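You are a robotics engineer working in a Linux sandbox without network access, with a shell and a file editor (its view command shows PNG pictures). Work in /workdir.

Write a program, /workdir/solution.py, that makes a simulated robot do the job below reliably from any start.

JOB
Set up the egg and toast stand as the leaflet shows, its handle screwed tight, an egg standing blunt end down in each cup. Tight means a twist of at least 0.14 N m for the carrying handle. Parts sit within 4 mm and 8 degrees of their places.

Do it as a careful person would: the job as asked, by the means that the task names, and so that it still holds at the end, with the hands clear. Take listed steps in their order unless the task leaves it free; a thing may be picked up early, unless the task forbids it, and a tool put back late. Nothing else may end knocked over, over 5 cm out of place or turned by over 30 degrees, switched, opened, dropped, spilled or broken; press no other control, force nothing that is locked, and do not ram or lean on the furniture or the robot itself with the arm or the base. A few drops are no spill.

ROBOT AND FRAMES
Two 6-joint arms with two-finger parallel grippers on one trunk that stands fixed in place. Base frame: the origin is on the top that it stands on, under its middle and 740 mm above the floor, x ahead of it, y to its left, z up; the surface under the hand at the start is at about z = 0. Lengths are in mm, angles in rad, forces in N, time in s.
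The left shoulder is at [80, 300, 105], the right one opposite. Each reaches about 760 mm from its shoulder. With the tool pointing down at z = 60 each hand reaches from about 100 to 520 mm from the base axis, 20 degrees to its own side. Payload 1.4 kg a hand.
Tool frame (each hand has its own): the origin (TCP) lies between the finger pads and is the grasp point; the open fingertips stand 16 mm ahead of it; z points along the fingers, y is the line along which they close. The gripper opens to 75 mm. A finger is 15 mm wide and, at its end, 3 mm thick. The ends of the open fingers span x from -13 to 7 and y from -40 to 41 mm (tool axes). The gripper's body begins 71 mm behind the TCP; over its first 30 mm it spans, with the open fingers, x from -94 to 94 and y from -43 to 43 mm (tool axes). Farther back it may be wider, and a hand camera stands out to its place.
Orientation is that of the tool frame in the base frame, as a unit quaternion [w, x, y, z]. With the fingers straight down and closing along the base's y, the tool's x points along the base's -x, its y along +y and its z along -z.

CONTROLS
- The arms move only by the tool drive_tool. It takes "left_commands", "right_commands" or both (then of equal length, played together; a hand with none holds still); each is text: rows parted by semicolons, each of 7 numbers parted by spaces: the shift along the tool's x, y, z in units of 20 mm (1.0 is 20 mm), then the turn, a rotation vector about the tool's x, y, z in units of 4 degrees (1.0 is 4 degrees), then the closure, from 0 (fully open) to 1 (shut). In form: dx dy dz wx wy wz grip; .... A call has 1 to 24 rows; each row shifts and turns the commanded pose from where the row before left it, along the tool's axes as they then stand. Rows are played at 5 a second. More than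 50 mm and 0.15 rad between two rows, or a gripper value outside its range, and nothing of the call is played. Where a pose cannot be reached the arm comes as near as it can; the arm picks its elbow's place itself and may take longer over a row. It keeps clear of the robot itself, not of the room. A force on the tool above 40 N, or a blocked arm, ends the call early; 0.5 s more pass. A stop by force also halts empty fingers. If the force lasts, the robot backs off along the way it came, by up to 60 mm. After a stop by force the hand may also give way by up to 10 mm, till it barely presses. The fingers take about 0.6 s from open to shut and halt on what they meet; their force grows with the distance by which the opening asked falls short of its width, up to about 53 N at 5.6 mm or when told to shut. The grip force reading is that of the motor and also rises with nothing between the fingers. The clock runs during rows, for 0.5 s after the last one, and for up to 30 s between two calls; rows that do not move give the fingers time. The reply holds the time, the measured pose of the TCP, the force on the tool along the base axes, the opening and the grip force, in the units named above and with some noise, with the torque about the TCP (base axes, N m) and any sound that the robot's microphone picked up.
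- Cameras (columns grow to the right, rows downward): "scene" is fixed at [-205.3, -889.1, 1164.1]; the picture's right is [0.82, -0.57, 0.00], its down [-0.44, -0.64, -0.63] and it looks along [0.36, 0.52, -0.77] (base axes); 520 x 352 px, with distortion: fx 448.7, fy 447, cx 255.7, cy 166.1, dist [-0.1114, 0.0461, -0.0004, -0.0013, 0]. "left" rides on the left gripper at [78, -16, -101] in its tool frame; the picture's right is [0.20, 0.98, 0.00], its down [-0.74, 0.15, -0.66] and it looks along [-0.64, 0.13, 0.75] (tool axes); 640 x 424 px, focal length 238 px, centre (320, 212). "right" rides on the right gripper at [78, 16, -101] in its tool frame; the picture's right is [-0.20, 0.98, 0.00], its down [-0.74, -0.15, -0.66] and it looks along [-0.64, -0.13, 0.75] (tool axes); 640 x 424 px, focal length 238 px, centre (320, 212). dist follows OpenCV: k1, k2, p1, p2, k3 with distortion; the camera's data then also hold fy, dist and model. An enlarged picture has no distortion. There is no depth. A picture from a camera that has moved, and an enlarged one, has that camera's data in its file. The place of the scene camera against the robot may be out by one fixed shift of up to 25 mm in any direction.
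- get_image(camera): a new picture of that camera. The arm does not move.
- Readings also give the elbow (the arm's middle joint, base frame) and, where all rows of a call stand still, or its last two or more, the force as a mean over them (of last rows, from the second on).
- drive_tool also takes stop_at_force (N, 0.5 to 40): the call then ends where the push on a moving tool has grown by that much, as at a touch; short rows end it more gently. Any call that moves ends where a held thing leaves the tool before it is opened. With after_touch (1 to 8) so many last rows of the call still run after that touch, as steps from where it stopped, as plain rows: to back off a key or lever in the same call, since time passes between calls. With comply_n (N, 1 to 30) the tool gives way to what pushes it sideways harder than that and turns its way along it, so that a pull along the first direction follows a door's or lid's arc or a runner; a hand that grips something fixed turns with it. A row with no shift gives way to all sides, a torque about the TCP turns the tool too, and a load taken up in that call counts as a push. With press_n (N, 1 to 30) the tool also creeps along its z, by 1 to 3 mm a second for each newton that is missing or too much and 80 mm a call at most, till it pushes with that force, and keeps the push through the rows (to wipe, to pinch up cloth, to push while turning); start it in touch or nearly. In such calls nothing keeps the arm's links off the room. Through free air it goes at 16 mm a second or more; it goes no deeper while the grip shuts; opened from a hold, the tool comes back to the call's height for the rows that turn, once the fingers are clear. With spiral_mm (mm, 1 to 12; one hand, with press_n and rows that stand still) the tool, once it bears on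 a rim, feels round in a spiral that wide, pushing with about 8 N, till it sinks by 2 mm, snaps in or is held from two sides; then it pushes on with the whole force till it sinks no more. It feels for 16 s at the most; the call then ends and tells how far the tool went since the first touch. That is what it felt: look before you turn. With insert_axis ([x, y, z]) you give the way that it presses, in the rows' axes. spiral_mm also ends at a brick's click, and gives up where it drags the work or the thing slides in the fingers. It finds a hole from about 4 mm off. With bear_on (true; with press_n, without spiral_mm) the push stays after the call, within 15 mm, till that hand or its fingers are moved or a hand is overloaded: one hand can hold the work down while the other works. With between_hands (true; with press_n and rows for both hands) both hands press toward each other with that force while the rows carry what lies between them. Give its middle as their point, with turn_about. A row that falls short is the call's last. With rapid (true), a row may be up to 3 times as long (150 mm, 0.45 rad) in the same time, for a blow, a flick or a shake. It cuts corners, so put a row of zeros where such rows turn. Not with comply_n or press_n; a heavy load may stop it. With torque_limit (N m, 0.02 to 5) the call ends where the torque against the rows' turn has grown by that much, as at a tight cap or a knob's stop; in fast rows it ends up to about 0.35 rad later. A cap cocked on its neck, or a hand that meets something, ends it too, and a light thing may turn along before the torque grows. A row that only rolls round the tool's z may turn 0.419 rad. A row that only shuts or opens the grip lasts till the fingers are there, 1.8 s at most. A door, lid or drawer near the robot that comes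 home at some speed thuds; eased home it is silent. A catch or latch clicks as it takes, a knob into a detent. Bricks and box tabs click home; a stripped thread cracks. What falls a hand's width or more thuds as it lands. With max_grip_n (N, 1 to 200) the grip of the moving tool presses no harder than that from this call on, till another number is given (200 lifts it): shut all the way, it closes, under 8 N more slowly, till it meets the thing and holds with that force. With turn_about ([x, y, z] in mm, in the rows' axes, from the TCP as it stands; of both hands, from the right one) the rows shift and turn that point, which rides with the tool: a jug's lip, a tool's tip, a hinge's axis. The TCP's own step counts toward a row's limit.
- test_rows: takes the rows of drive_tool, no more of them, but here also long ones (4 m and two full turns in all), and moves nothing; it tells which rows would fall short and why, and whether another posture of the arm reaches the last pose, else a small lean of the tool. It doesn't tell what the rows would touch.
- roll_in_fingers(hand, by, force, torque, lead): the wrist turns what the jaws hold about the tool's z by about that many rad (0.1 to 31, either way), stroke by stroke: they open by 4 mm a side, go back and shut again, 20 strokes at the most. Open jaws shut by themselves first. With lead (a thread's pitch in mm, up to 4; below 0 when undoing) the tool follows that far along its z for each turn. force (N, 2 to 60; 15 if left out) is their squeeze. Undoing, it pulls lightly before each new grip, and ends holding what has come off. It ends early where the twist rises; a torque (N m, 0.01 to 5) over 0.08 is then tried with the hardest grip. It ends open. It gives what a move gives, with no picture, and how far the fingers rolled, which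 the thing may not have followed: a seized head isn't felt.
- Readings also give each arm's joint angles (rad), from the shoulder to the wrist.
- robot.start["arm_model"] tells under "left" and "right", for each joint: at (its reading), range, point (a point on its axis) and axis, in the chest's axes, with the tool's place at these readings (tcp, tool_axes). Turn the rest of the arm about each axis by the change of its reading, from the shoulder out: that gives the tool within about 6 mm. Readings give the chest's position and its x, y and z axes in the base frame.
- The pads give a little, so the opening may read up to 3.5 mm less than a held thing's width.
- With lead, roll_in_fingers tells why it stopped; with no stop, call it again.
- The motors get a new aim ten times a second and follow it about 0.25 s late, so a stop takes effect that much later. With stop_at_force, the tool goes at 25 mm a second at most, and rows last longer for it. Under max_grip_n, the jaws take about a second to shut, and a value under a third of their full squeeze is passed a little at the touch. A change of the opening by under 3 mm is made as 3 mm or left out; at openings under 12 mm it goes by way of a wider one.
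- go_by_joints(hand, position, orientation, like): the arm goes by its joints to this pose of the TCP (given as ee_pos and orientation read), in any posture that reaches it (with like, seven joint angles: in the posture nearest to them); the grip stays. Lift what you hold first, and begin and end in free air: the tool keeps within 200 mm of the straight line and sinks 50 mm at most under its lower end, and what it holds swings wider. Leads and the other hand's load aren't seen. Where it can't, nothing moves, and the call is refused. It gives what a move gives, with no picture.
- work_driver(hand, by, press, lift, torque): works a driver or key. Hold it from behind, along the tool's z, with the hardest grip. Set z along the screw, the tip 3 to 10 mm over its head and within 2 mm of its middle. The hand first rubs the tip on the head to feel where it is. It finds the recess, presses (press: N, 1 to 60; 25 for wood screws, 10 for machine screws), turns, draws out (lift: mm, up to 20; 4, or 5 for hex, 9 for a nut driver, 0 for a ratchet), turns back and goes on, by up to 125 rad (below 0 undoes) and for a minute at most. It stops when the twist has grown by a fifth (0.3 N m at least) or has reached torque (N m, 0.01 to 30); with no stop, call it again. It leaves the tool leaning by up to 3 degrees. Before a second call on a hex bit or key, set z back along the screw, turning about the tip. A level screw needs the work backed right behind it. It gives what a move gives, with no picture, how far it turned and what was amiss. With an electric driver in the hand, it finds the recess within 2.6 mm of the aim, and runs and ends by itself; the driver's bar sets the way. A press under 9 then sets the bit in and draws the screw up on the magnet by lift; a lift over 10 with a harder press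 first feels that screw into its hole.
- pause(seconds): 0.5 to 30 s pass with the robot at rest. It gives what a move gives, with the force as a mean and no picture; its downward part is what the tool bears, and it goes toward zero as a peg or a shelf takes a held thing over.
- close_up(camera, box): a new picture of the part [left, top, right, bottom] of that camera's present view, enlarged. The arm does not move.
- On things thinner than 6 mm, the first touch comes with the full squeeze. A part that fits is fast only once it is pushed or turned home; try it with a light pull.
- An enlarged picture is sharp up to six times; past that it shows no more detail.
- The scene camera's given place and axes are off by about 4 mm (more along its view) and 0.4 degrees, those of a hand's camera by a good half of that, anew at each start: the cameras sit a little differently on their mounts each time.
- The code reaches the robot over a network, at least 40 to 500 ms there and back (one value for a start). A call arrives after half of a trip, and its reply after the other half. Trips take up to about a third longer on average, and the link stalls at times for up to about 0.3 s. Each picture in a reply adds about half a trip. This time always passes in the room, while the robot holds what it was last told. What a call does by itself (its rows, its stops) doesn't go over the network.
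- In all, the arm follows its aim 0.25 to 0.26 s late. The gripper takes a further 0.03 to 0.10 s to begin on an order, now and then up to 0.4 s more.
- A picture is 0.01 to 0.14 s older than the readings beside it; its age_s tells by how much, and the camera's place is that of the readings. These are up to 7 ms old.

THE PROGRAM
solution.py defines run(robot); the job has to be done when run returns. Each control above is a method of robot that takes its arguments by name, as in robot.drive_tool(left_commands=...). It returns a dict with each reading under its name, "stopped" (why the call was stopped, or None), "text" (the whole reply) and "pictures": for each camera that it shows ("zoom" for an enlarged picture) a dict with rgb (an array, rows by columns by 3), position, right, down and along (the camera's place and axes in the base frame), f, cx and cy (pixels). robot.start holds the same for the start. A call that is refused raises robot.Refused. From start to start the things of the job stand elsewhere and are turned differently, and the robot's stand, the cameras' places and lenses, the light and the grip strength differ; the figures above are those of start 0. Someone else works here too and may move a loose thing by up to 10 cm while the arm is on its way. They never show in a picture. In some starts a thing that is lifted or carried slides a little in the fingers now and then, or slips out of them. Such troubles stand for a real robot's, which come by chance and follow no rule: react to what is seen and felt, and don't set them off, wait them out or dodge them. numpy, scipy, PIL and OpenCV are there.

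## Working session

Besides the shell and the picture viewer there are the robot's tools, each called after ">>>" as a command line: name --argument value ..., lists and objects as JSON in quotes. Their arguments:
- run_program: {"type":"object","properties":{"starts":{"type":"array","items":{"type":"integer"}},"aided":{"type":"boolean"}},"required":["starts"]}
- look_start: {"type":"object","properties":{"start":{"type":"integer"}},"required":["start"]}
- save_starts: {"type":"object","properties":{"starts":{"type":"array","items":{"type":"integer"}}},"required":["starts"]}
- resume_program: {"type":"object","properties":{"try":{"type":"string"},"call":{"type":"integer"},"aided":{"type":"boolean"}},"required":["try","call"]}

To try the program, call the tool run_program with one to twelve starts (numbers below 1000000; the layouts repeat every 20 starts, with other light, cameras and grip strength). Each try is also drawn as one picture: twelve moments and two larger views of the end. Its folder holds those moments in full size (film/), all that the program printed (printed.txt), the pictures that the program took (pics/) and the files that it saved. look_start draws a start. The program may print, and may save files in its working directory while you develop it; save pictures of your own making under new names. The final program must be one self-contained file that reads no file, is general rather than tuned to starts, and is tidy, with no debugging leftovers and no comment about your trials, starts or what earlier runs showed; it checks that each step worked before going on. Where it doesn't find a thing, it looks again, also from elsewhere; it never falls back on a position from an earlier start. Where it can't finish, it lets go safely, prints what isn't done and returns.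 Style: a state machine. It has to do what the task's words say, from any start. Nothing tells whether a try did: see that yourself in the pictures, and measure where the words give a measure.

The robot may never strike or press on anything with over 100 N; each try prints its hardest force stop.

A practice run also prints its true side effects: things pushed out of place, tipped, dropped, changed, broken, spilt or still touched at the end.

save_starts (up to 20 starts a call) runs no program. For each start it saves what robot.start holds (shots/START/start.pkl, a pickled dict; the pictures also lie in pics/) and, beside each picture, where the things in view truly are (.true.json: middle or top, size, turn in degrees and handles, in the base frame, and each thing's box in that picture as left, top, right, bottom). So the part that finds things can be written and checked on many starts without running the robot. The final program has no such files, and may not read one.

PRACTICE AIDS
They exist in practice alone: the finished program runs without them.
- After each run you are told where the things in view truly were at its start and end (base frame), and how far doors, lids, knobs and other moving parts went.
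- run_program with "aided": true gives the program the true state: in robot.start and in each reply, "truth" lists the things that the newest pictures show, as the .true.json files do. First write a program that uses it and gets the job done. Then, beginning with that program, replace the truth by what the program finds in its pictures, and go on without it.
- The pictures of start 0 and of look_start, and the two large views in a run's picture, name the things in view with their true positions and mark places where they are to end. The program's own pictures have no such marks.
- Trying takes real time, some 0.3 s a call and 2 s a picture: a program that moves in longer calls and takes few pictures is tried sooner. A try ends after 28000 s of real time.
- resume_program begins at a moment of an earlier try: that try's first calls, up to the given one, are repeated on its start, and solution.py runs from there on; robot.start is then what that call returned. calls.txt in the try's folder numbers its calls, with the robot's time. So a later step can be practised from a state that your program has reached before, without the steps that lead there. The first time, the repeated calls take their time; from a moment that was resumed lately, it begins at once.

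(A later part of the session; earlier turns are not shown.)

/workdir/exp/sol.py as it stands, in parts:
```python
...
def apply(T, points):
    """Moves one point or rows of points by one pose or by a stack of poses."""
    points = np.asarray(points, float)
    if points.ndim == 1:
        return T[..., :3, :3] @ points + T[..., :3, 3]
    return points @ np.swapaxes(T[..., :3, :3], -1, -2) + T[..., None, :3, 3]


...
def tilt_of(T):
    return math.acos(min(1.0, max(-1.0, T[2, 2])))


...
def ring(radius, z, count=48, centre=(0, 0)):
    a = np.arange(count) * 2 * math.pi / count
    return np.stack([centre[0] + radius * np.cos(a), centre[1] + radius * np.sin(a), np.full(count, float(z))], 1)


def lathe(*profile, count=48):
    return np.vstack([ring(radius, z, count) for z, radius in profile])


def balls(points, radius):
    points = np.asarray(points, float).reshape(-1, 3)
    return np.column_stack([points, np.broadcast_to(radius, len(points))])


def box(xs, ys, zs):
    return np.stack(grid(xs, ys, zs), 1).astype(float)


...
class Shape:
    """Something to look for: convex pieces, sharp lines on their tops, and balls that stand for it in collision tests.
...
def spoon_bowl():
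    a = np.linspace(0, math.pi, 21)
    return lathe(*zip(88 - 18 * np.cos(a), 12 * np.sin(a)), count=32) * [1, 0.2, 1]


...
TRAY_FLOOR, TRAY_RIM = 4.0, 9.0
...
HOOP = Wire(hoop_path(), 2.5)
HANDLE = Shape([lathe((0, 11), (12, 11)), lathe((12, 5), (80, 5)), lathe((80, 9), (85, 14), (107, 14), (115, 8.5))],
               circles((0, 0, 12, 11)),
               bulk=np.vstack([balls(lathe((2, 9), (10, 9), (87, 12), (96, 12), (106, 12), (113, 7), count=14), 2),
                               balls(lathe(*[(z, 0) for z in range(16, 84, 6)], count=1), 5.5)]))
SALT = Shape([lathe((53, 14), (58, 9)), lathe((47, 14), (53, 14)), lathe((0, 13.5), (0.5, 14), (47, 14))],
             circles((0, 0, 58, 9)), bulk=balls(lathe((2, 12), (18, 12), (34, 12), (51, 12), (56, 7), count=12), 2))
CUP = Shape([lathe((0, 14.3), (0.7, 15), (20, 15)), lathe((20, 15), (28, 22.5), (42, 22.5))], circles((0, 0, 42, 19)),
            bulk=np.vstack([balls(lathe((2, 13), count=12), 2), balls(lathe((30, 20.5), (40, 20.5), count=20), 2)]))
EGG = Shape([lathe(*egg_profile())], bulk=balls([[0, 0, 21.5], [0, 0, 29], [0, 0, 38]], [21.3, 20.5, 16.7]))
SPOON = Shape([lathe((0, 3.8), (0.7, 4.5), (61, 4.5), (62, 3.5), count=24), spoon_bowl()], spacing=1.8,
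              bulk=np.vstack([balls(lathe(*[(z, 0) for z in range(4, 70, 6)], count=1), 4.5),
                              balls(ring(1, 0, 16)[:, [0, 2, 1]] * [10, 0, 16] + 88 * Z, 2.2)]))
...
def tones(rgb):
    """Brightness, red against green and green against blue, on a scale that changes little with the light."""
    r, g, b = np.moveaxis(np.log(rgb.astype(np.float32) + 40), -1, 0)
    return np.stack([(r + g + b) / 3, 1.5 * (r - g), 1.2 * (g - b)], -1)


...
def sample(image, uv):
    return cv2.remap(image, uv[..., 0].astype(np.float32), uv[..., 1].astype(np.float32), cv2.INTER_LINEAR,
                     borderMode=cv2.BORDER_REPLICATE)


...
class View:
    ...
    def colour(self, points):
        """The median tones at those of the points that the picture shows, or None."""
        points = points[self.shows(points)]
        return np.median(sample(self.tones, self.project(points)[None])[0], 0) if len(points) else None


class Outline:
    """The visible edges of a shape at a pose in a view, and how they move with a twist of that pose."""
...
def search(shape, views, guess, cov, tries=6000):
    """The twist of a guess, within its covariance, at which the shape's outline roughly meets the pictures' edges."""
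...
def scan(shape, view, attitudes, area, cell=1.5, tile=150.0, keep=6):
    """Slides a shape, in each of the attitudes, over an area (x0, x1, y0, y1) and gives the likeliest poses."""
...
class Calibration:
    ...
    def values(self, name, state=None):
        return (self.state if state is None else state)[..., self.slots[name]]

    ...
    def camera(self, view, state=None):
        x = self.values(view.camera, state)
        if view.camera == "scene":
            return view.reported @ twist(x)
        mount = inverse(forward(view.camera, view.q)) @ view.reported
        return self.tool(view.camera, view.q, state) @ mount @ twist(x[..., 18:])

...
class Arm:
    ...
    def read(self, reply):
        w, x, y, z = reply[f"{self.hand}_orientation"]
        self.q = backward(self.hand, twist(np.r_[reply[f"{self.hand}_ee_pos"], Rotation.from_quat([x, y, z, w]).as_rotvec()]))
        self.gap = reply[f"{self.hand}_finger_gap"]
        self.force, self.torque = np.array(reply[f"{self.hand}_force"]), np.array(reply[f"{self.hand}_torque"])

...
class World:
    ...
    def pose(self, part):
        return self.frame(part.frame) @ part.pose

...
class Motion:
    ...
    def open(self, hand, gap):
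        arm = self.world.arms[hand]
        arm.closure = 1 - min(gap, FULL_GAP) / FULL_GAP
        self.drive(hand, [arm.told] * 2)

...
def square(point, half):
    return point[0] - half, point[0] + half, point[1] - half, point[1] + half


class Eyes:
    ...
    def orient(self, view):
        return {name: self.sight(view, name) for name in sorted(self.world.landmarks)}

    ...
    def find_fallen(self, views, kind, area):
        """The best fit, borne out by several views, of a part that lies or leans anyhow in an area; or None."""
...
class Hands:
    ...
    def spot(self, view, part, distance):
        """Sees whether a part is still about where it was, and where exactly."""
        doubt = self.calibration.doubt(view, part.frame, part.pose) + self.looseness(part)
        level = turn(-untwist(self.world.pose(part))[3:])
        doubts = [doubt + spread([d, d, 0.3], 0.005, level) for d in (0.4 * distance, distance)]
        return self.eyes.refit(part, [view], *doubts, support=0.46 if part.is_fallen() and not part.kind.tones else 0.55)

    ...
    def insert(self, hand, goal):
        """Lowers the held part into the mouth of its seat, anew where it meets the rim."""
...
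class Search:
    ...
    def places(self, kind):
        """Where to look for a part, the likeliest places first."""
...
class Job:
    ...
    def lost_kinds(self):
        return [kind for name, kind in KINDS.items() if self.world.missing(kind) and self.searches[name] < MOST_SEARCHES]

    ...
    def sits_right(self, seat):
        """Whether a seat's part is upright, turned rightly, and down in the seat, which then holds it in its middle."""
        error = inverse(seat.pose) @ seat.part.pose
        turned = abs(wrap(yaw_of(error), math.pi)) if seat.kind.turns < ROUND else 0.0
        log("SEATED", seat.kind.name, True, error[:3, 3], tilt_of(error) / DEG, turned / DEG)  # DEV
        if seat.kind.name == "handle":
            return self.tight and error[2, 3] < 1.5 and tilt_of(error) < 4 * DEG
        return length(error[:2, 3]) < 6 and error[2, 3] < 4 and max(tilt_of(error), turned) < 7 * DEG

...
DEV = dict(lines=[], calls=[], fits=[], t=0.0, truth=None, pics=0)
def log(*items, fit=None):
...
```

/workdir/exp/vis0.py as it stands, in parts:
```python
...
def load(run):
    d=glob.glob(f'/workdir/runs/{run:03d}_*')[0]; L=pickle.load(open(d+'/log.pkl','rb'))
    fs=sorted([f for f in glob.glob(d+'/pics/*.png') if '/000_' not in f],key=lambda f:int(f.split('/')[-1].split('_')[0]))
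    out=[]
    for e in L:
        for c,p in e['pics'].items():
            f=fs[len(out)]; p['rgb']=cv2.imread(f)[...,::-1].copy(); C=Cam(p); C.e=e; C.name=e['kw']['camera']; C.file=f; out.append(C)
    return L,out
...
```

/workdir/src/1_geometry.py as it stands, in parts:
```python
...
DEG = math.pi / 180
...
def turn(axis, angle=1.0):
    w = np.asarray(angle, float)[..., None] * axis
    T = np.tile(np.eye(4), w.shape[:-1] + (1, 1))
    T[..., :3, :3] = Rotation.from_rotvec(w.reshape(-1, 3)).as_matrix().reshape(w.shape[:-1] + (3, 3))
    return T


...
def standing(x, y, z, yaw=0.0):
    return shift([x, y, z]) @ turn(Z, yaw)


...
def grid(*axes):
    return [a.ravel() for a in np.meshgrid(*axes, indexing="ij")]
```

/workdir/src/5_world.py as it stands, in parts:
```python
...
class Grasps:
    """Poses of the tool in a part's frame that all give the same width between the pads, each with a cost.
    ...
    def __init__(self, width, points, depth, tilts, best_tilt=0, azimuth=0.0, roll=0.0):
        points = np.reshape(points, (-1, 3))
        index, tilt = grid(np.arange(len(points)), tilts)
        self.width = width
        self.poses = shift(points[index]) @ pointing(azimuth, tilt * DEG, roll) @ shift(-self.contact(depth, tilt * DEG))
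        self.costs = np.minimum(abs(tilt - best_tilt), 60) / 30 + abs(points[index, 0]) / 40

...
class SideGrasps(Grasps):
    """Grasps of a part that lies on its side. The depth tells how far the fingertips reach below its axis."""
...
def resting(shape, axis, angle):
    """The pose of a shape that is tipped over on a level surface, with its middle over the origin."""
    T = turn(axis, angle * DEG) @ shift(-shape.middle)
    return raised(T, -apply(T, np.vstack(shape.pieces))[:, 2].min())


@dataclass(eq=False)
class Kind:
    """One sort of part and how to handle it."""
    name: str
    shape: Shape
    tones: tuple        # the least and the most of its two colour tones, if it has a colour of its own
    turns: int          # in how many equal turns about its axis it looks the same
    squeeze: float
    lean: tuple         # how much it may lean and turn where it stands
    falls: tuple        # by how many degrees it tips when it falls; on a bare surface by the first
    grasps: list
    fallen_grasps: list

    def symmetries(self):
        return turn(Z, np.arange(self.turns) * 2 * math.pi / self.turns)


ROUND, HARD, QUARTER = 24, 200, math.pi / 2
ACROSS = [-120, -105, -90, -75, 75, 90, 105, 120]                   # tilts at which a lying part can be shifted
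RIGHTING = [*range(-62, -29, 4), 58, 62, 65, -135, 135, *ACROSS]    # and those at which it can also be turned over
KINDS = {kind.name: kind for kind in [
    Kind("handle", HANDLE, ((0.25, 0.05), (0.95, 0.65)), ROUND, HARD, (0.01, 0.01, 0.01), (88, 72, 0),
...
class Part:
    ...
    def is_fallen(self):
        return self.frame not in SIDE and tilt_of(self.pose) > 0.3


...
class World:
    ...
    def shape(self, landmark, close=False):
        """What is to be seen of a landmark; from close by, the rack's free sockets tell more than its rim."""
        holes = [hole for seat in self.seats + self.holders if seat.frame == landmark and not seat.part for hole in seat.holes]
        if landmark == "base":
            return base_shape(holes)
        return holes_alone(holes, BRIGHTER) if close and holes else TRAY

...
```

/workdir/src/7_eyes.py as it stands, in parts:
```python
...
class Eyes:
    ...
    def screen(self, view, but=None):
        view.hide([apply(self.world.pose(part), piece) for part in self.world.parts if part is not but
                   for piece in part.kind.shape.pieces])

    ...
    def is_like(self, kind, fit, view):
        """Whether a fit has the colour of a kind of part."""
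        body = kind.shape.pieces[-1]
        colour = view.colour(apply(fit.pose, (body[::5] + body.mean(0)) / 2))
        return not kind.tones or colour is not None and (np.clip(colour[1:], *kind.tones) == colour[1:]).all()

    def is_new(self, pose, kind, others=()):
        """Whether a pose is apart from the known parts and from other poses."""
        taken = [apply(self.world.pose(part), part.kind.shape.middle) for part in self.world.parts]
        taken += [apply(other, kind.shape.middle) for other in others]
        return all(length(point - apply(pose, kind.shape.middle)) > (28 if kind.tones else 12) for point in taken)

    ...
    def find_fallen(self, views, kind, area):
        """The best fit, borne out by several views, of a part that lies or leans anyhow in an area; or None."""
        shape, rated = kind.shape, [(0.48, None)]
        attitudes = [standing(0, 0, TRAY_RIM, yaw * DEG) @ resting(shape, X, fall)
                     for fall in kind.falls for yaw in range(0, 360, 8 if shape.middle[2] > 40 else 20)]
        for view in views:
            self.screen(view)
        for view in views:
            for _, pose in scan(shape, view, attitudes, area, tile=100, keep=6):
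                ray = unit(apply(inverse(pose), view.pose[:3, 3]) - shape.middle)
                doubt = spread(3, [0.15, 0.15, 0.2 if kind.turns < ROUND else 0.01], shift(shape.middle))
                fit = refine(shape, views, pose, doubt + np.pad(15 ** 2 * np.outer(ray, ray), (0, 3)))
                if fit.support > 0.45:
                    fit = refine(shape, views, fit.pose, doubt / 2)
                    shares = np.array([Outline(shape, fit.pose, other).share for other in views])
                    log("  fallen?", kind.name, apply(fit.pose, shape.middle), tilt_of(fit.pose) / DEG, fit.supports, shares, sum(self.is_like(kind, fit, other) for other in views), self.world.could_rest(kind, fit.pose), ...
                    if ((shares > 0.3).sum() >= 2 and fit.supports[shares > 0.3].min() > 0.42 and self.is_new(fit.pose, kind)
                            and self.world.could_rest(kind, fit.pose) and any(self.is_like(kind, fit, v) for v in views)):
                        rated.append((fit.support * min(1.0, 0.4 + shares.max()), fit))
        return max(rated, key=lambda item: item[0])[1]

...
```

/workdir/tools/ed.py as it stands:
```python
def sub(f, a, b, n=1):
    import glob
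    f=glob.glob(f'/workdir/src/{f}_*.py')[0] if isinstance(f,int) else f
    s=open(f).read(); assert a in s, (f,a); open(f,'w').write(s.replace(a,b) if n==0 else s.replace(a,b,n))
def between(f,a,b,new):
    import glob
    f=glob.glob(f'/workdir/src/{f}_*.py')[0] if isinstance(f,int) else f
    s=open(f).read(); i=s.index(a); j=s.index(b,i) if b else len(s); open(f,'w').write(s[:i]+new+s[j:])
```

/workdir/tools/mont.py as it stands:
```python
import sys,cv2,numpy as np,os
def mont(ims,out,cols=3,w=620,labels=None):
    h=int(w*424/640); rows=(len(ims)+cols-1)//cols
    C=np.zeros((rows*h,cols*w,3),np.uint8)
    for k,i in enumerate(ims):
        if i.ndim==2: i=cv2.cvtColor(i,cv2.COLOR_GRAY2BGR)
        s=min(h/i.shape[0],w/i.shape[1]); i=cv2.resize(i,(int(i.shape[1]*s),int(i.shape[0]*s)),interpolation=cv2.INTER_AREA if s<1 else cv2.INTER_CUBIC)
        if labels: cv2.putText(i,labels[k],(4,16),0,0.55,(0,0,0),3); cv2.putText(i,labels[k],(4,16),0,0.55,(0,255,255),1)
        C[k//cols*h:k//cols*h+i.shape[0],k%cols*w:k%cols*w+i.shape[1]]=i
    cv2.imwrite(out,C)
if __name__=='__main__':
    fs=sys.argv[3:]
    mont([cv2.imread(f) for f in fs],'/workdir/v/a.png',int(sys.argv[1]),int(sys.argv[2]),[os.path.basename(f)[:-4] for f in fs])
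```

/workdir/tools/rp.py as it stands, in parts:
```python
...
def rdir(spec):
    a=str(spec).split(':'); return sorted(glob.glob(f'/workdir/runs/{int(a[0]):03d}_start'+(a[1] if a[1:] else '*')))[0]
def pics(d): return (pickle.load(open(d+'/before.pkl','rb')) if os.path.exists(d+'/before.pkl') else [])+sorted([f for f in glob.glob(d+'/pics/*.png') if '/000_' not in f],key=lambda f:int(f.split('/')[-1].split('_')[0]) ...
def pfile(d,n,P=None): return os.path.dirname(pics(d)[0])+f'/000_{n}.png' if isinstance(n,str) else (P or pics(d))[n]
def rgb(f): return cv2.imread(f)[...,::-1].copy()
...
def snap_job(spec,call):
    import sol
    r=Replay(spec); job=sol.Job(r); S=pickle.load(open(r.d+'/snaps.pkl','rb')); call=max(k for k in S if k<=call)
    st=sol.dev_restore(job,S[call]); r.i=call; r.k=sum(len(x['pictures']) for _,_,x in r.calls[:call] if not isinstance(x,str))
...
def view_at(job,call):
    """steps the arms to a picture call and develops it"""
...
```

View /workdir/v/a.png

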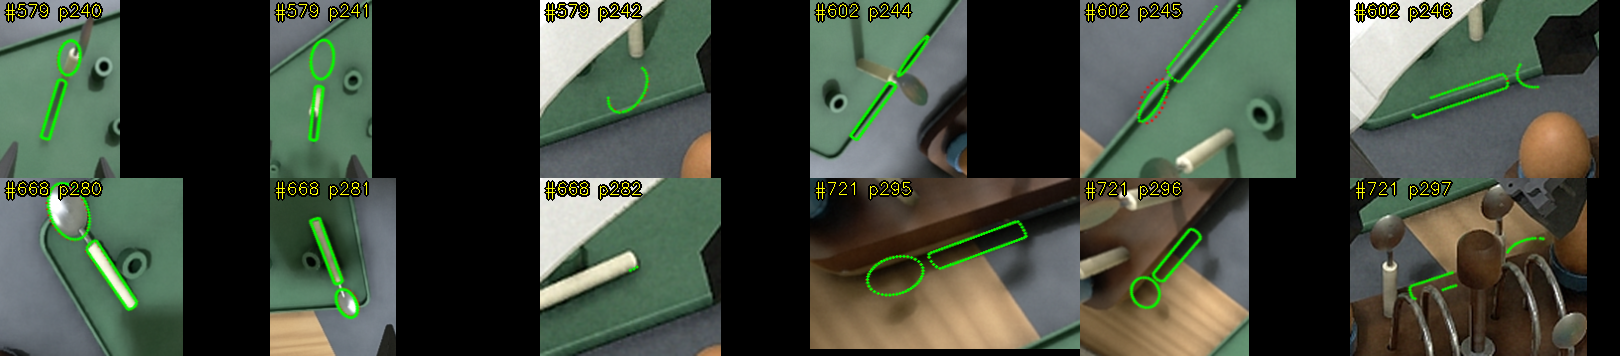

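```bash
cd /workdir && cat tools/rp.py tools/fits.py; sed -n 1,74p src/3_vision.py; sed -n 150,168p src/2_shapes.py
```

```text
# replay helpers
import sys,glob,json,pickle,time,os,cv2,numpy as np
sys.path[:0]=['/workdir/exp','/workdir/tools']
from mont import mont
def rdir(spec):
    a=str(spec).split(':'); return sorted(glob.glob(f'/workdir/runs/{int(a[0]):03d}_start'+(a[1] if a[1:] else '*')))[0]
def pics(d): return (pickle.load(open(d+'/before.pkl','rb')) if os.path.exists(d+'/before.pkl') else [])+sorted([f for f in glob.glob(d+'/pics/*.png') if '/000_' not in f],key=lambda f:int(f.split('/')[-1].split('_')[0]))
def pfile(d,n,P=None): return os.path.dirname(pics(d)[0])+f'/000_{n}.png' if isinstance(n,str) else (P or pics(d))[n]
def rgb(f): return cv2.imread(f)[...,::-1].copy()
class End(BaseException): pass
class Replay:
    class Refused(Exception): pass
    def __init__(s,spec,upto=10**9):
        s.d=rdir(spec); s.start,s.calls=pickle.load(open(s.d+'/calls.pkl','rb')); s.P=pics(s.d); s.i=s.k=0; s.upto=min(upto,len(s.calls))
        for c,p in s.start['pictures'].items(): p['rgb']=rgb(pfile(s.d,c))
    def __getattr__(s,name):
        if name.startswith('__'): raise AttributeError(name)
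        def call(**kw):
            if s.i>=s.upto: raise End()
            n,k,r=s.calls[s.i]; s.i+=1
            if n!=name: print('diverged at',s.i,n,name); raise End()
            if isinstance(r,str): raise s.Refused(r)
            r=dict(r,pictures={c:dict(p) for c,p in r['pictures'].items()})
            for p in r['pictures'].values(): p['rgb']=rgb(s.P[s.k]); s.k+=1
            return r
        return call
def snap_job(spec,call):
    import sol
    r=Replay(spec); job=sol.Job(r); S=pickle.load(open(r.d+'/snaps.pkl','rb')); call=max(k for k in S if k<=call)
    st=sol.dev_restore(job,S[call]); r.i=call; r.k=sum(len(x['pictures']) for _,_,x in r.calls[:call] if not isinstance(x,str))
    return job,st
def view_at(job,call):
    """steps the arms to a picture call and develops it"""
    r=job.robot
    while r.i<call:
        n,k,rep=r.calls[r.i]
        try: rep=getattr(r,n)()
        except r.Refused: continue
        if not rep['pictures']: job.motion.take_in(rep)
    return job.eyes.develop(k['camera'],list(rep['pictures'].values())[0])
def q_of(r,h):
    import sol
    w,x,y,z=r[h+'_orientation']; return sol.backward(h,sol.twist(np.r_[r[h+'_ee_pos'],sol.Rotation.from_quat([x,y,z,w]).as_rotvec()]))
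# tools/fits.py run[:start] cols width id id ... ; id = fit number, or pN = picture N, or cN = picture of call N
from rp import *
d=rdir(sys.argv[1]); F=pickle.load(open(d+'/fits.pkl','rb')); P=pics(d); ims=[]; L=[]
for a in sys.argv[4:]:
    if a[0]=='c':
        r=pickle.load(open(d+'/calls.pkl','rb'))[1][int(a[1:])-1][2]; ims.append(cv2.imread(P[list(r['pictures'].values())[0]['number']])); L.append(a); continue
    if a[0]=='p': ims.append(cv2.imread(P[int(a[1:])])); L.append(a); continue
    full=a[-1]=='f'; line,views=F[int(a.rstrip('f'))]
    for n,uv,uv0 in views:
        im=cv2.imread(pfile(d,n,P)); lo=np.zeros(2,int)
        if len(uv) and not full:
            lo=np.maximum(uv.min(0)-40,0).astype(int); hi=(uv.max(0)+40).astype(int); im=im[lo[1]:hi[1],lo[0]:hi[0]]
        w=int(sys.argv[3]); s=min(w/im.shape[1],w*424/640/im.shape[0]); im=cv2.resize(im,None,fx=s,fy=s,interpolation=cv2.INTER_CUBIC)
        for U,col,r in ((uv0[::2],(0,0,255),10),(uv,(0,255,0),16)):
            for u in U: cv2.circle(im,tuple(np.round(((u-lo+0.5)*s-0.5)*16).astype(int)),r,col,-1,cv2.LINE_AA,4)
        ims.append(im); L.append(f'#{a} p{n}')
if os.path.exists('/workdir/v/a.png'): os.remove('/workdir/v/a.png')
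mont(ims,'/workdir/v/a.png',int(sys.argv[2]),int(sys.argv[3]),L)
# ---------------------------------------------------------------- vision

SLANTS = 12
GAMMA = 1.3     # a blurred edge lies where the light changes fastest, not its logarithm
RANDOM = np.random.default_rng(0)


def tones(rgb):
    """Brightness, red against green and green against blue, on a scale that changes little with the light."""
    r, g, b = np.moveaxis(np.log(rgb.astype(np.float32) + 40), -1, 0)
    return np.stack([(r + g + b) / 3, 1.5 * (r - g), 1.2 * (g - b)], -1)


def edge_maps(image):
    """For each slant of an edge, how clearly (0 to 1) each pixel of a picture in tones shows one."""
    smooth = cv2.GaussianBlur(image, (0, 0), 1.0)
    gx, gy = cv2.Sobel(smooth, -1, 1, 0, scale=0.125), cv2.Sobel(smooth, -1, 0, 1, scale=0.125)
    xx, xy, yy = ((a * b).sum(-1) for a, b in ((gx, gx), (gx, gy), (gy, gy)))
    power = xx + yy + 1e-9
    clear = power / (power + 0.018 ** 2)
    cos, sin = (xx - yy) / power, 2 * xy / power
    slants = np.arange(SLANTS) * 2 * math.pi / SLANTS
    return np.stack([clear * np.maximum(cos * math.cos(a) + sin * math.sin(a), 0) ** 3 for a in slants])


def slant_of(normals):
    return np.round(np.arctan2(normals[:, 1], normals[:, 0]) * SLANTS / math.pi).astype(int) % SLANTS


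def widened(maps, radius):
    kernel = np.ones((2 * radius + 1,) * 2, np.uint8)
    return np.stack([cv2.blur(cv2.dilate(m, kernel), (radius | 1,) * 2) for m in maps])


def sample(image, uv):
    return cv2.remap(image, uv[..., 0].astype(np.float32), uv[..., 1].astype(np.float32), cv2.INTER_LINEAR,
                     borderMode=cv2.BORDER_REPLICATE)


def camera_pose(picture):
    T = shift(picture["position"])
    u, _, v = np.linalg.svd(np.array([picture["right"], picture["down"], picture["along"]], float).T)
    T[:3, :3] = u @ v
    return T


class View:
    """A picture with its lens, the pose of its camera and a record of what hides what in it."""

    def __init__(self, camera, picture):
        self.camera, self.rgb = camera, np.asarray(picture["rgb"])
        self.tones = tones(self.rgb)
        self.size = np.array(self.rgb.shape[1::-1])
        self.focal = np.array([picture["f"], picture.get("fy", picture["f"])], float)
        self.centre = np.array([picture["cx"], picture["cy"]]) - 0.5
        self.distortion = picture.get("dist")
        self.reported = self.pose = camera_pose(picture)
        self.q, self.arms, self.gripper, self.maps = None, [], [], {}
        self.hide([])

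    def pixels(self, seen):
        """The pixels of points in the camera's own frame."""
        xy = np.clip(seen[..., :2] / np.maximum(seen[..., 2:], 1.0), -8, 8)
        if self.distortion is not None:
            k1, k2, p1, p2, k3 = self.distortion
            x, y = xy[..., 0], xy[..., 1]
            r = np.minimum(x * x + y * y, 1.2)
            gain = 1 + r * (k1 + r * (k2 + r * k3))
            xy = np.stack([x * gain + 2 * p1 * x * y + p2 * (r + 2 * x * x),
                           y * gain + 2 * p2 * x * y + p1 * (r + 2 * y * y)], -1)
        return xy * self.focal + self.centre

    def project(self, points):
        return self.pixels(apply(inverse(self.pose), points))
def holes_alone(holes, contrast):
    return Shape([circles(*holes)[0]], circles(*holes), contrasts=(contrast, ANYHOW), spacing=np.inf)


TRAY = Shape([slab(TRAY_HALF, 0, TRAY_RIM, 12)], contrasts=(ANYHOW, OFF_GREEN), spacing=6, roughness=1.0)
HOOP = Wire(hoop_path(), 2.5)
HANDLE = Shape([lathe((0, 11), (12, 11)), lathe((12, 5), (80, 5)), lathe((80, 9), (85, 14), (107, 14), (115, 8.5))],
               circles((0, 0, 12, 11)),
               bulk=np.vstack([balls(lathe((2, 9), (10, 9), (87, 12), (96, 12), (106, 12), (113, 7), count=14), 2),
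                               balls(lathe(*[(z, 0) for z in range(16, 84, 6)], count=1), 5.5)]))
SALT = Shape([lathe((53, 14), (58, 9)), lathe((47, 14), (53, 14)), lathe((0, 13.5), (0.5, 14), (47, 14))],
             circles((0, 0, 58, 9)), bulk=balls(lathe((2, 12), (18, 12), (34, 12), (51, 12), (56, 7), count=12), 2))
CUP = Shape([lathe((0, 14.3), (0.7, 15), (20, 15)), lathe((20, 15), (28, 22.5), (42, 22.5))], circles((0, 0, 42, 19)),
            bulk=np.vstack([balls(lathe((2, 13), count=12), 2), balls(lathe((30, 20.5), (40, 20.5), count=20), 2)]))
EGG = Shape([lathe(*egg_profile())], bulk=balls([[0, 0, 21.5], [0, 0, 29], [0, 0, 38]], [21.3, 20.5, 16.7]))
SPOON = Shape([lathe((0, 3.8), (0.7, 4.5), (61, 4.5), (62, 3.5), count=24), spoon_bowl()], spacing=1.8,
              bulk=np.vstack([balls(lathe(*[(z, 0) for z in range(4, 70, 6)], count=1), 4.5),
                              balls(ring(1, 0, 16)[:, [0, 2, 1]] * [10, 0, 16] + 88 * Z, 2.2)]))
```

```bash
cd /workdir && cat exp/devhead.py exp/devtail.py | cut -c1-220
```

```text
# ---- development only
import pickle, time, traceback
np.set_printoptions(precision=1, suppress=True, linewidth=200)
DEV = dict(lines=[], calls=[], fits=[], t=0.0, truth=None, pics=0)
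def log(*items, fit=None):
    def f(x):
        if isinstance(x, np.ndarray): return '[' + ' '.join(('%.2f' if abs(x).max(initial=0) < 3 else '%.1f') % v for v in x.ravel()) + ']'
        return '%.2f' % x if isinstance(x, (float, np.floating)) else str(x)
    line = '%d %.0fs ' % (len(DEV['calls']), DEV['t']) + ' '.join(map(f, items))
    if fit:
        line += ' #%d' % len(DEV['fits'])
        DEV['fits'].append((line, [(v.number, Outline(fit[0].shape, fit[0].pose, v).uv.astype(np.float32), Outline(fit[0].shape, fit[0].pose @ inverse(twist(fit[0].x)), v).uv.astype(np.float32)) for v in fit[1]]))
    DEV['lines'].append(line)
_view_init = View.__init__
def _view_new(self, camera, picture):
    _view_init(self, camera, picture); self.number = picture.get('number', camera)
View.__init__ = _view_new
class Recorder:
    def __init__(self, robot):
        self.robot, self.start, self.Refused = robot, robot.start, robot.Refused
    @staticmethod
    def slim(r):
        return dict(r, pictures={c: {k: v for k, v in p.items() if k != 'rgb'} for c, p in r.get('pictures', {}).items()})
    def __getattr__(self, name):
        if name.startswith('__'): raise AttributeError(name)
        def call(**kw):
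            try:
                r = getattr(self.robot, name)(**kw)
            except self.Refused as e:
                DEV['calls'].append((name, kw, str(e))); log('REFUSED', name, e); raise
            for p in r.get('pictures', {}).values():
                p['number'] = DEV['pics']; DEV['pics'] += 1
            DEV['calls'].append((name, kw, self.slim(r))); DEV['t'] = r.get('time', DEV['t'])
            if r.get('pictures') and r.get('truth'): DEV['truth'] = r['truth']
            if not r.get('pictures'):
                ex = [l for l in r['text'].split('\n') if not l.startswith(('left_', 'right_', 'chest', 'time', 'truth', 'stops so far')) and 'joints allow' not in l]
                if ex: log('  !', name, ex)
            return r
        return call
DEV['snaps'] = {}
SKIP = (); DROPS = {}; DEV['drops'] = {}
def dev_drop(hands, hand, when):
    """own fault injection: DROPS = {(kind, 'lift'|'carry', nth): tool offset or None}"""
    part = hands.world.held(hand); key = (part.kind.name, when); n = DEV['drops'][key] = DEV['drops'].get(key, 0) + 1
    if (*key, n) in DROPS:
        m, move = hands.motion, DROPS[(*key, n)]
        if isinstance(move, float): DEV['armed'] = move; return
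        if move is not None:
            m.rise(hand, move[2]); T = hands.world.frame(hand)
            m.slide(hand, shift([move[0], move[1], 0]) @ turned_about(T, T[:3, 3], np.array(move[3:], float)), stride=15)
        log('DROP', part.kind.name, hands.world.pose(part)[:3, 3]); m.open(hand, part.width + 9); m.close(hand, part.kind.squeeze, 8)
def dev_state(job, state):
    w = job.world
    if state.__name__ == 'choose':
        for i, s in enumerate(w.seats):
            if (s.kind.name in SKIP or i in SKIP) and not s.done: s.tries = 99
    class P(pickle.Pickler):
        def persistent_id(self, o): return o.name if isinstance(o, Kind) else o.__name__ if isinstance(o, type) and globals().get(o.__name__) is o and o.__module__ == __name__ else None
    import io; f = io.BytesIO()
    P(f).dump((w.__dict__, {k: v for k, v in job.__dict__.items() if k not in ('robot', 'world', 'motion', 'eyes', 'hands', 'search')}, DEV['drops']))
    DEV['snaps'].setdefault(len(DEV['calls']), (state.__name__, f.getvalue()))
def dev_restore(job, s):
    class U(pickle.Unpickler):
        def persistent_load(self, name): return KINDS.get(name) or globals()[name]
    import io; world, rest, DEV['drops'] = U(io.BytesIO(s[1])).load(); w = job.world
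    w.calibration.__dict__.update(world.pop('calibration').__dict__); w.__dict__.update(world); job.__dict__.update(rest)
    for seat in w.seats: seat.tries %= 99
    return getattr(job, s[0])
def dev_begin(job):
    DEV['job'] = job
    if 'snap' in DEV: return dev_restore(job, DEV['snap'])

_follow = Motion.follow
def _follow_new(self, hand, path, free=True):
    part = self.world.held(hand)
    if 'armed' in DEV and len(path) > 6 and part:
        _follow(self, hand, path[:max(1, int(DEV.pop('armed') * len(path)))]); log('DROP', part.kind.name, self.world.pose(part)[:3, 3])
        self.open(hand, part.width + 9); self.drive(hand, [self.world.arms[hand].told] * 3); raise Setback('own drop')
    _follow(self, hand, path, free)
Motion.follow = _follow_new


_run = run
def run(robot):
    t = time.time(); c = time.process_time(); rec = Recorder(robot)
    if 'RESUME' in globals():
        import sys; sys.path.insert(0, '/workdir/tools')
        import rp
        old = rp.Replay(RESUME[0]); rec.start = old.start; DEV['calls'] = old.calls[:RESUME[1]]
        DEV['pics'] = sum(len(r['pictures']) for _, _, r in DEV['calls'] if not isinstance(r, str))
        DEV['snaps'] = {k: v for k, v in pickle.load(open(old.d + '/snaps.pkl', 'rb')).items() if k <= RESUME[1]}; DEV['snap'] = DEV['snaps'][RESUME[1]]
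        pickle.dump(old.P[:DEV['pics']], open('before.pkl', 'wb'))
    try:
        _run(rec)
    except BaseException:
        log(traceback.format_exc()); print(traceback.format_exc()[-200:])
    finally:
        log('real %.0f s, cpu %.0f s' % (time.time() - t, time.process_time() - c))
        open('log.txt', 'w').write('\n'.join(DEV['lines']) + '\n')
        pickle.dump((Recorder.slim(rec.start), DEV['calls']), open('calls.pkl', 'wb'))
        pickle.dump(DEV['fits'], open('fits.pkl', 'wb')); pickle.dump(DEV['snaps'], open('snaps.pkl', 'wb'))
```

```bash
cd /workdir && cat > /tmp/t.py <<'E'
import sys; sys.path[:0]=['/workdir/tools']
from rp import *
import sol
np.set_printoptions(precision=2,suppress=True)
for d in sorted(glob.glob('runs/02[4678]_*')):
    F=pickle.load(open(d+'/fits.pkl','rb')); P=pics(d); T={}
    for line,views in F:
        if 'refit spoon' not in line: continue
        sup=list(map(float,line.split('[')[3].split(']')[0].split()))
        for (n,uv,_),s in zip(views,sup):
            if s<0.8 or len(uv)<45: continue
            t=sol.tones(rgb(pfile(d,n,P)))
            # brightest 25% of pixels along the axis
            c=uv.mean(0); u=np.linalg.svd(uv-c)[2][0]; r=(uv-c)@u
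            pts=c+np.linspace(r.min()*.9,r.max()*.9,30)[:,None]*u; v=sol.sample(t,pts[None])[0]
            k=line.split()[4]; k='hand' if k in('left','right') else k
            a,b=np.median(v[2:13],0),np.median(v[-13:-2],0); sa,sb=v[2:13].std(0).sum(),v[-13:-2].std(0).sum()
            T.setdefault(k,[]).append(np.r_[a if a[0]>b[0] else b, max(a[0],b[0])-np.median(t[...,0])])
    v=np.vstack(sum(T.values(),[])) if T else None
    if T: print(d[5:],len(v),np.percentile(v,5,0),np.median(v,0),np.percentile(v,95,0),'table',np.median(T['table'],0) if 'table' in T else '')
E
OMP_NUM_THREADS=1 python3 /tmp/t.py
```

```text
024_start12 17 [5.04 0.01 0.11 0.01] [5.46 0.05 0.13 0.45] [5.53 0.08 0.21 0.55] table 
024_start15 19 [4.95 0.   0.1  0.18] [5.48 0.03 0.12 0.62] [5.61 0.07 0.18 0.65] table 
024_start16 18 [ 5.2  -0.01  0.1   0.02] [5.53 0.02 0.14 0.46] [5.65 0.11 0.27 0.7 ] table 
024_start19 26 [ 4.92 -0.09  0.01  0.05] [5.35 0.08 0.18 0.4 ] [5.65 0.09 0.23 0.82] table [5.39 0.08 0.17 0.54]
026_start108 24 [5.02 0.02 0.12 0.13] [5.5  0.06 0.14 0.39] [5.61 0.09 0.19 0.63] table 
026_start110 18 [ 5.04 -0.   -0.   -0.19] [5.61 0.01 0.08 0.39] [5.68 0.07 0.15 0.52] table 
026_start111 29 [4.98 0.04 0.13 0.06] [5.29 0.06 0.16 0.42] [5.59 0.1  0.24 0.58] table 
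026_start112 28 [ 4.96  0.01  0.21 -0.02] [5.55 0.1  0.23 0.46] [5.62 0.16 0.32 0.54] table 
026_start114 18 [5.06 0.02 0.08 0.04] [5.55 0.08 0.11 0.46] [5.63 0.15 0.16 0.62] table 
026_start115 40 [5.03 0.   0.13 0.03] [5.38 0.09 0.22 0.31] [5.65 0.19 0.3  0.49] table 
027_start101 31 [ 5.02 -0.03  0.08 -0.1 ] [5.35 0.08 0.14 0.43] [5.64 0.19 0.26 0.56] table 
027_start104 22 [ 5.09  0.    0.14 -0.08] [5.33 0.12 0.24 0.37] [5.63 0.14 0.31 0.47] table 
027_start107 28 [ 5.03 -0.02  0.07  0.07] [5.46 0.   0.09 0.5 ] [5.61 0.1  0.18 0.62] table 
027_start109 24 [4.94 0.01 0.1  0.14] [5.47 0.08 0.16 0.5 ] [5.63 0.14 0.24 0.67] table 
027_start113 22 [ 4.89  0.01  0.17 -0.13] [5.4  0.04 0.19 0.46] [5.52 0.11 0.25 0.59] table 
027_start116 38 [5.24 0.   0.06 0.3 ] [5.55 0.07 0.14 0.38] [5.67 0.15 0.25 0.57] table 
027_start117 48 [ 5.    0.    0.05 -0.04] [5.37 0.1  0.22 0.43] [5.67 0.15 0.3  0.7 ] table 
027_start119 29 [ 5.08 -0.01  0.05  0.08] [5.36 0.04 0.11 0.46] [5.67 0.07 0.16 0.53] table 
028_start0 26 [ 5.04 -0.04  0.15  0.14] [5.5  0.03 0.22 0.44] [5.63 0.2  0.28 0.67] table [5.22 0.04 0.22 0.41]
028_start18 30 [5.04 0.01 0.12 0.07] [5.51 0.03 0.15 0.48] [5.61 0.06 0.24 0.75] table [5.55 0.04 0.13 0.77]
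028_start2 76 [ 5.09 -0.   -0.    0.03] [5.53 0.04 0.11 0.46] [5.69 0.09 0.22 0.71] table [5.68 0.   0.   0.56]
028_start3 16 [ 5.33 -0.02  0.01  0.21] [5.5  0.03 0.13 0.43] [5.65 0.12 0.21 0.63] table [5.68 0.   0.02 0.19]
028_start5 47 [ 4.88  0.06  0.11 -0.21] [5.12 0.11 0.23 0.19] [5.55 0.14 0.27 0.49] table [5.49 0.09 0.17 0.33]
028_start7 25 [4.83 0.06 0.13 0.08] [5.45 0.09 0.15 0.44] [5.56 0.13 0.18 0.67] table [4.78 0.05 0.05 0.14]
```

```bash
cd /workdir && cat tools/ed.py && mkdir -p keep/v26 && cp src/* keep/v26/ && cat > /tmp/e.py <<'E'
import sys; sys.path.insert(0,'/workdir/tools')
from ed import *
sub(2,'''SPOON = Shape([lathe((0, 3.8), (0.7, 4.5), (61, 4.5), (62, 3.5), count=24), spoon_bowl()], spacing=1.8,
              bulk=np.vstack([balls(lathe(*[(z, 0) for z in range(4, 70, 6)], count=1), 4.5),
                              balls(ring(1, 0, 16)[:, [0, 2, 1]] * [10, 0, 16] + 88 * Z, 2.2)]))''',
'''SPOON = Shape([spoon_bowl(), lathe((62, 1.5), (72, 1.5), count=12), lathe((0, 3.8), (0.7, 4.5), (61, 4.5), (62, 3.5))],
              bulk=np.vstack([balls(lathe(*[(z, 0) for z in range(4, 70, 6)], count=1), 4.5),
                              balls(ring(1, 0, 16)[:, [0, 2, 1]] * [10, 0, 16] + 88 * Z, 2.2)]), spacing=1.8)''')
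sub(5,'''        index, tilt = grid(np.arange(len(points)), tilts)''','''        index, tilt, azimuth = grid(np.arange(len(points)), tilts, np.ravel(azimuth))''')
sub(5,'''    tones: tuple        # the least and the most of its two colour tones, if it has a colour of its own''','''    tones: tuple        # the least and the most of its tones, if it has a colour of its own''')
sub(5,'''    def symmetries(self):
        return turn(Z, np.arange(self.turns) * 2 * math.pi / self.turns)
''','''    def is_flat(self):
        return self.turns == 2

    def symmetries(self):
        return turn(Z, np.arange(self.turns) * 2 * math.pi / self.turns)

    def attitudes(self):
        """The poses in which it may be found after a fall. A flat part may also lie on its edge."""
        tipped = [resting(self.shape, X, fall) for fall in self.falls] + [resting(self.shape, Y, 85)] * self.is_flat()
        yaws = np.arange(0, 360, 8 if self.shape.middle[2] > 40 else 20) * DEG
        return [standing(0, 0, TRAY_RIM, yaw) @ pose for pose in tipped for yaw in yaws]
''')
between(5,'KINDS = {kind.name','\n\n\n@dataclass(eq=False)\nclass Part','''ANY_SIDE = np.arange(6) * math.pi / 6
KINDS = {kind.name: kind for kind in [
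    Kind("handle", HANDLE, ((0, 0.25, 0.05), (6, 0.95, 0.65)), ROUND, HARD, (0.01, 0.01, 0.01), (88, 72, 0),
         [Grasps(27.2, 98 * Z, 5, range(0, 41, 5), 5)],
         [SideGrasps(27.2, 96 * Z, 9, RIGHTING), SideGrasps(9.4, 46 * Z, 7, ACROSS)]),
    Kind("hoop", HOOP, None, 2, HARD, (0.05, 0.005, 0.012), (90, 70, 50, 30, 110, 8),
         [Grasps(4.2, HOOP.path[22:47:3], 8, range(-8, 53, 4)), Grasps(64.2, 45 * Z, 4, range(0, 56, 4), azimuth=QUARTER)],
         [SideGrasps(64.2, 48 * Z, 2, RIGHTING, azimuth=QUARTER),
          SideGrasps(4.2, HOOP.path[34], 2, [-90, 90], azimuth=QUARTER, roll=QUARTER),
          SideGrasps(4.2, box((-30, 30), [0], (20, 45)), 2, ACROSS, azimuth=QUARTER)]),
    Kind("salt pot", SALT, ((0, -0.2, -0.15), (6, 0.22, 0.3)), ROUND, 25, (0.015, 0.015, 0.01), (90, 0),
         [Grasps(27.4, 45 * Z, 6, range(-10, 41, 10), 10)],
         [SideGrasps(27.4, 40 * Z, 9, RIGHTING), SideGrasps(27.4, 15 * Z, 9, ACROSS),
          SideGrasps(57.4, 29 * Z, 9, [-90, 90], roll=QUARTER)]),
    Kind("cup", CUP, ((0, -1.2, -0.7), (6, -0.12, -0.03)), ROUND, 20, (0.015, 0.015, 0.01), (75, 95, 180, 25, 0),
         [Grasps(44.5, 35 * Z, 6, range(0, 33, 8), 8)],
         [SideGrasps(44.5, 35 * Z, 10, RIGHTING), Grasps(29.4, 8 * Z, 7, range(-225, -89, 15))]),
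    Kind("egg", EGG, ((0, 0.1, 0.15), (6, 0.8, 0.65)), ROUND, 11, (0.05, 0.05, 0.01), (95, 60, 25, 130, 165, 0),
         [Grasps(40.5, 25 * Z, 8, range(0, 25, 8), 8)],
         [SideGrasps(40.5, 24 * Z, 10, RIGHTING)]),
    Kind("spoon", SPOON, ((4.7, -0.15, -0.05), (6, 0.26, 0.38)), 2, HARD, (0.035, 0.035, 0.025), (91, 72, 110, 50, 0),
         [Grasps(4.0, 88 * Z, 5, range(0, 56, 5), 15)],
         [SideGrasps(8.4, 52 * Z, 3.5, RIGHTING, azimuth=ANY_SIDE),
          SideGrasps(8.4, [8 * Z, 30 * Z], 3.5, ACROSS, azimuth=ANY_SIDE)])]}''')
sub(7,'''(np.clip(colour[1:], *kind.tones) == colour[1:]).all()''','''(np.clip(colour, *kind.tones) == colour).all()''')
sub(7,'(28 if kind.tones else 12)','(12 if kind.is_flat() else 28)')
between(7,'        attitudes = [standing(0, 0, TRAY_RIM','        for view in views:\n            self.screen(view)\n        for view in views:\n            for _, pose','')
sub(7,'scan(shape, view, attitudes, area, tile=100, keep=6)','scan(shape, view, kind.attitudes(), area, tile=100, keep=7)')
sub(7,'0.2 if kind.turns < ROUND else 0.01','0.3 if kind.is_flat() else 0.01')
sub(8,'part.is_fallen() and not part.kind.tones','part.is_fallen() and part.kind.is_flat()')
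sub(9,'if seat.kind.turns < ROUND else 0.0','if seat.kind.is_flat() else 0.0')
E
python3 /tmp/e.py; diff keep/v26/5_world.py src/5_world.py | grep -c . ; grep -n -B2 -A3 "^ANY_SIDE" src/5_world.py | cut -c1-140; grep -n -A8 "def find_fallen" src/7_eyes.py| cut -c1-140; grep -n -A12 "def pointing" src/1_geometry.py; tools/build.sh; python3 tools/lint.py
```

```text
def sub(f, a, b, n=1):
    import glob
    f=glob.glob(f'/workdir/src/{f}_*.py')[0] if isinstance(f,int) else f
    s=open(f).read(); assert a in s, (f,a); open(f,'w').write(s.replace(a,b) if n==0 else s.replace(a,b,n))
def between(f,a,b,new):
    import glob
    f=glob.glob(f'/workdir/src/{f}_*.py')[0] if isinstance(f,int) else f
    s=open(f).read(); i=s.index(a); j=s.index(b,i) if b else len(s); open(f,'w').write(s[:i]+new+s[j:])
51
70-ACROSS = [-120, -105, -90, -75, 75, 90, 105, 120]                   # tilts at which a lying part can be shifted
71-RIGHTING = [*range(-62, -29, 4), 58, 62, 65, -135, 135, *ACROSS]    # and those at which it can also be turned over
72:ANY_SIDE = np.arange(6) * math.pi / 6
73-KINDS = {kind.name: kind for kind in [
74-    Kind("handle", HANDLE, ((0, 0.25, 0.05), (6, 0.95, 0.65)), ROUND, HARD, (0.01, 0.01, 0.01), (88, 72, 0),
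75-         [Grasps(27.2, 98 * Z, 5, range(0, 41, 5), 5)],
174:    def find_fallen(self, views, kind, area):
175-        """The best fit, borne out by several views, of a part that lies or leans anyhow in an area; or None."""
176-        shape, rated = kind.shape, [(0.48, None)]
177-        for view in views:
178-            self.screen(view)
179-        for view in views:
180-            for _, pose in scan(shape, view, kind.attitudes(), area, tile=100, keep=7):
181-                ray = unit(apply(inverse(pose), view.pose[:3, 3]) - shape.middle)
182-                doubt = spread(3, [0.15, 0.15, 0.3 if kind.is_flat() else 0.01], shift(shape.middle))
156:def pointing(azimuth, tilt, roll=0.0):
157-    """The tool pointing down, tilted toward an azimuth; without roll its camera is on the low side."""
158-    return turn(Z, azimuth) @ turn(Y, -np.asarray(tilt, float)) @ POINT_DOWN @ turn(Z, roll)
159-
160-
161-def grid(*axes):
162-    return [a.ravel() for a in np.meshgrid(*axes, indexing="ij")]
163-
164-
unused: ['force']
unused local contact {'tilt'}
attr? outline mean 227
2345 lines; longest 133
```

```bash
cd /workdir && cat > tools/refind.py <<'E'
# tools/refind.py kind run:start ... : re-runs find_fallen on the first three views of each look_for_part
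from rp import *
import sol
from sol import *
kind=KINDS[sys.argv[1]]; ims=[]; L=[]
for spec in sys.argv[2:]:
    d=rdir(spec); lines=open(d+'/log.txt').read().split('\n')
    calls=[int(l.split()[0]) for l in lines if '== look_for_part' in l]
    for c in calls:
        job,st=snap_job(spec,c); w=job.world
        if not job.lost_kinds() or job.lost_kinds()[0] is not kind: continue
        pc=[i+1 for i in range(c,len(job.robot.calls)) if not isinstance(job.robot.calls[i][2],str) and job.robot.calls[i][2]['pictures']][:3]
        views=[view_at(job,i) for i in pc]
        for v in views: job.eyes.orient(v)
        for v in views: v.pose=w.calibration.camera(v)
        place=job.search.places(kind)[0]; n=len(DEV['lines']); t=time.time()
        fit=job.eyes.find_fallen(views,kind,square(place,150))
        old=next((l for l in lines if 'FALLEN' in l and int(l.split()[0])>=c),'')
        print(spec,c,'%.0fs'%(time.time()-t),fit and (apply(fit.pose,kind.shape.middle).round().tolist(),round(tilt_of(fit.pose)/DEG),'roll',round(math.asin(fit.pose[2,0])/DEG),fit.supports.round(2).tolist()),'| old',old[:90])
        for v in views[:2]:
            im=v.rgb[...,::-1].copy()
            if fit:
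                uv=Outline(kind.shape,fit.pose,v).uv
                for u in uv[::2]: cv2.circle(im,tuple(np.round(u).astype(int)),0,(0,0,255),-1)
                if len(uv): m=np.clip(uv.mean(0).astype(int),[100,70],v.size-[100,70]); im=im[m[1]-70:m[1]+70,m[0]-100:m[0]+100]
            ims.append(cv2.resize(im,(270,189))); L.append(f'{spec} {c}')
mont(ims,'/workdir/v/a.png',6,270,L)
E
grep -l "FALLEN spoon" runs/02[2-8]*/log.txt; cd tools; OMP_NUM_THREADS=1 python3 refind.py spoon 28:2 28:18 28:0 28:3 28:5 28:7 24:19 24:12 24:15 24:16 2>&1 | cut -c1-220 | tail -30
```

```text
runs/024_start19/log.txt
runs/028_start0/log.txt
runs/028_start18/log.txt
runs/028_start2/log.txt
runs/028_start3/log.txt
runs/028_start5/log.txt
runs/028_start7/log.txt
28:2 1012 18s ([227.0, -94.0, 9.0], 86, 'roll', -86, [0.83, 0.84, 0.88]) | old 1020 2143s FALLEN spoon [260.3 -64.7 6.1] 94.14 41.88 [0.77 0.73 0.69] #1499
28:2 1377 17s ([244.0, -569.0, 9.0], 93, 'roll', -5, [0.65, 0.63, 0.73]) | old 1384 2718s FALLEN spoon [243.5 -568.8 8.8] 92.13 -54.80 [0.59 0.89 0.80] #1705
28:2 1389 20s ([295.0, -509.0, 9.0], 92, 'roll', 2, [0.7, 0.77, 0.89]) | old 1395 2749s FALLEN spoon [294.8 -507.9 8.1] 92.40 -49.17 [0.82 0.73 0.78] #1734
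28:18 765 17s ([182.0, 107.0, 9.0], 85, 'roll', -63, [0.55, 0.49, 0.67]) | old 771 1160s FALLEN spoon [273.1 31.0 1.5] 95.53 -136.03 [0.60 0.42 0.57] #579
28:18 864 15s ([212.0, 11.0, 13.0], 90, 'roll', 6, [0.83, 0.85, 0.0]) | old 872 1353s FALLEN spoon [211.5 11.2 9.7] 88.47 -179.60 [0.87 0.83 0.00] #668
28:18 909 17s ([194.0, 175.0, 10.0], 93, 'roll', -87, [0.44, 0.43, 0.65]) | old 915 1447s FALLEN spoon [370.1 -112.1 6.6] 89.43 -10.11 [0.59 0.50 0.59] #721
28:0 1008 13s ([302.0, -70.0, 6.0], 88, 'roll', -4, [0.72, 0.88, 0.84]) | old 1016 1979s FALLEN spoon [301.9 -70.4 6.5] 88.16 168.76 [0.68 0.87 0.85] #1083
28:0 1176 16s ([136.0, -615.0, 11.0], 89, 'roll', -11, [0.72, 0.84, 0.84]) | old 1183 2214s FALLEN spoon [136.0 -614.7 11.1] 88.64 99.46 [0.73 0.78 0.84] #1196
28:3 850 16s ([264.0, -31.0, 9.0], 88, 'roll', -8, [0.75, 0.85, 0.61]) | old 856 1590s FALLEN spoon [265.8 -30.1 10.1] 87.07 -171.28 [0.73 0.84 0.62] #696
28:5 793 18s ([433.0, -119.0, 27.0], 92, 'roll', -2, [1.0, 0.87, 0.8]) | old 801 1148s FALLEN spoon [432.8 -119.0 27.3] 92.71 -89.89 [1.00 0.84 0.83] #572
28:7 831 20s ([315.0, -137.0, 3.0], 92, 'roll', 9, [0.83, 0.86, 0.75]) | old 838 1294s FALLEN spoon [315.0 -136.8 2.8] 91.63 168.08 [0.80 0.88 0.75] #632
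24:19 282 17s ([389.0, -23.0, 17.0], 104, 'roll', 3, [0.88, 0.9, 0.0]) | old 290 552s FALLEN spoon [388.5 -23.2 20.6] 104.56 56.18 [0.89 0.89 0.00] #201
24:19 430 22s ([245.0, -9.0, 16.0], 108, 'roll', -7, [0.82, 0.82, 0.0]) | old 438 758s FALLEN spoon [245.0 -9.0 16.7] 108.30 -69.77 [0.87 0.88 0.00] #300
24:19 475 23s ([152.0, -233.0, 11.0], 91, 'roll', 4, [0.99, 0.89, 0.21]) | old 482 859s FALLEN spoon [152.4 -232.6 9.5] 91.79 95.87 [0.99 0.90 0.23] #350
24:12 444 24s None | old 
24:16 277 19s ([179.0, 182.0, -3.0], 84, 'roll', -84, [0.48, 0.77, 0.63]) | old 
```

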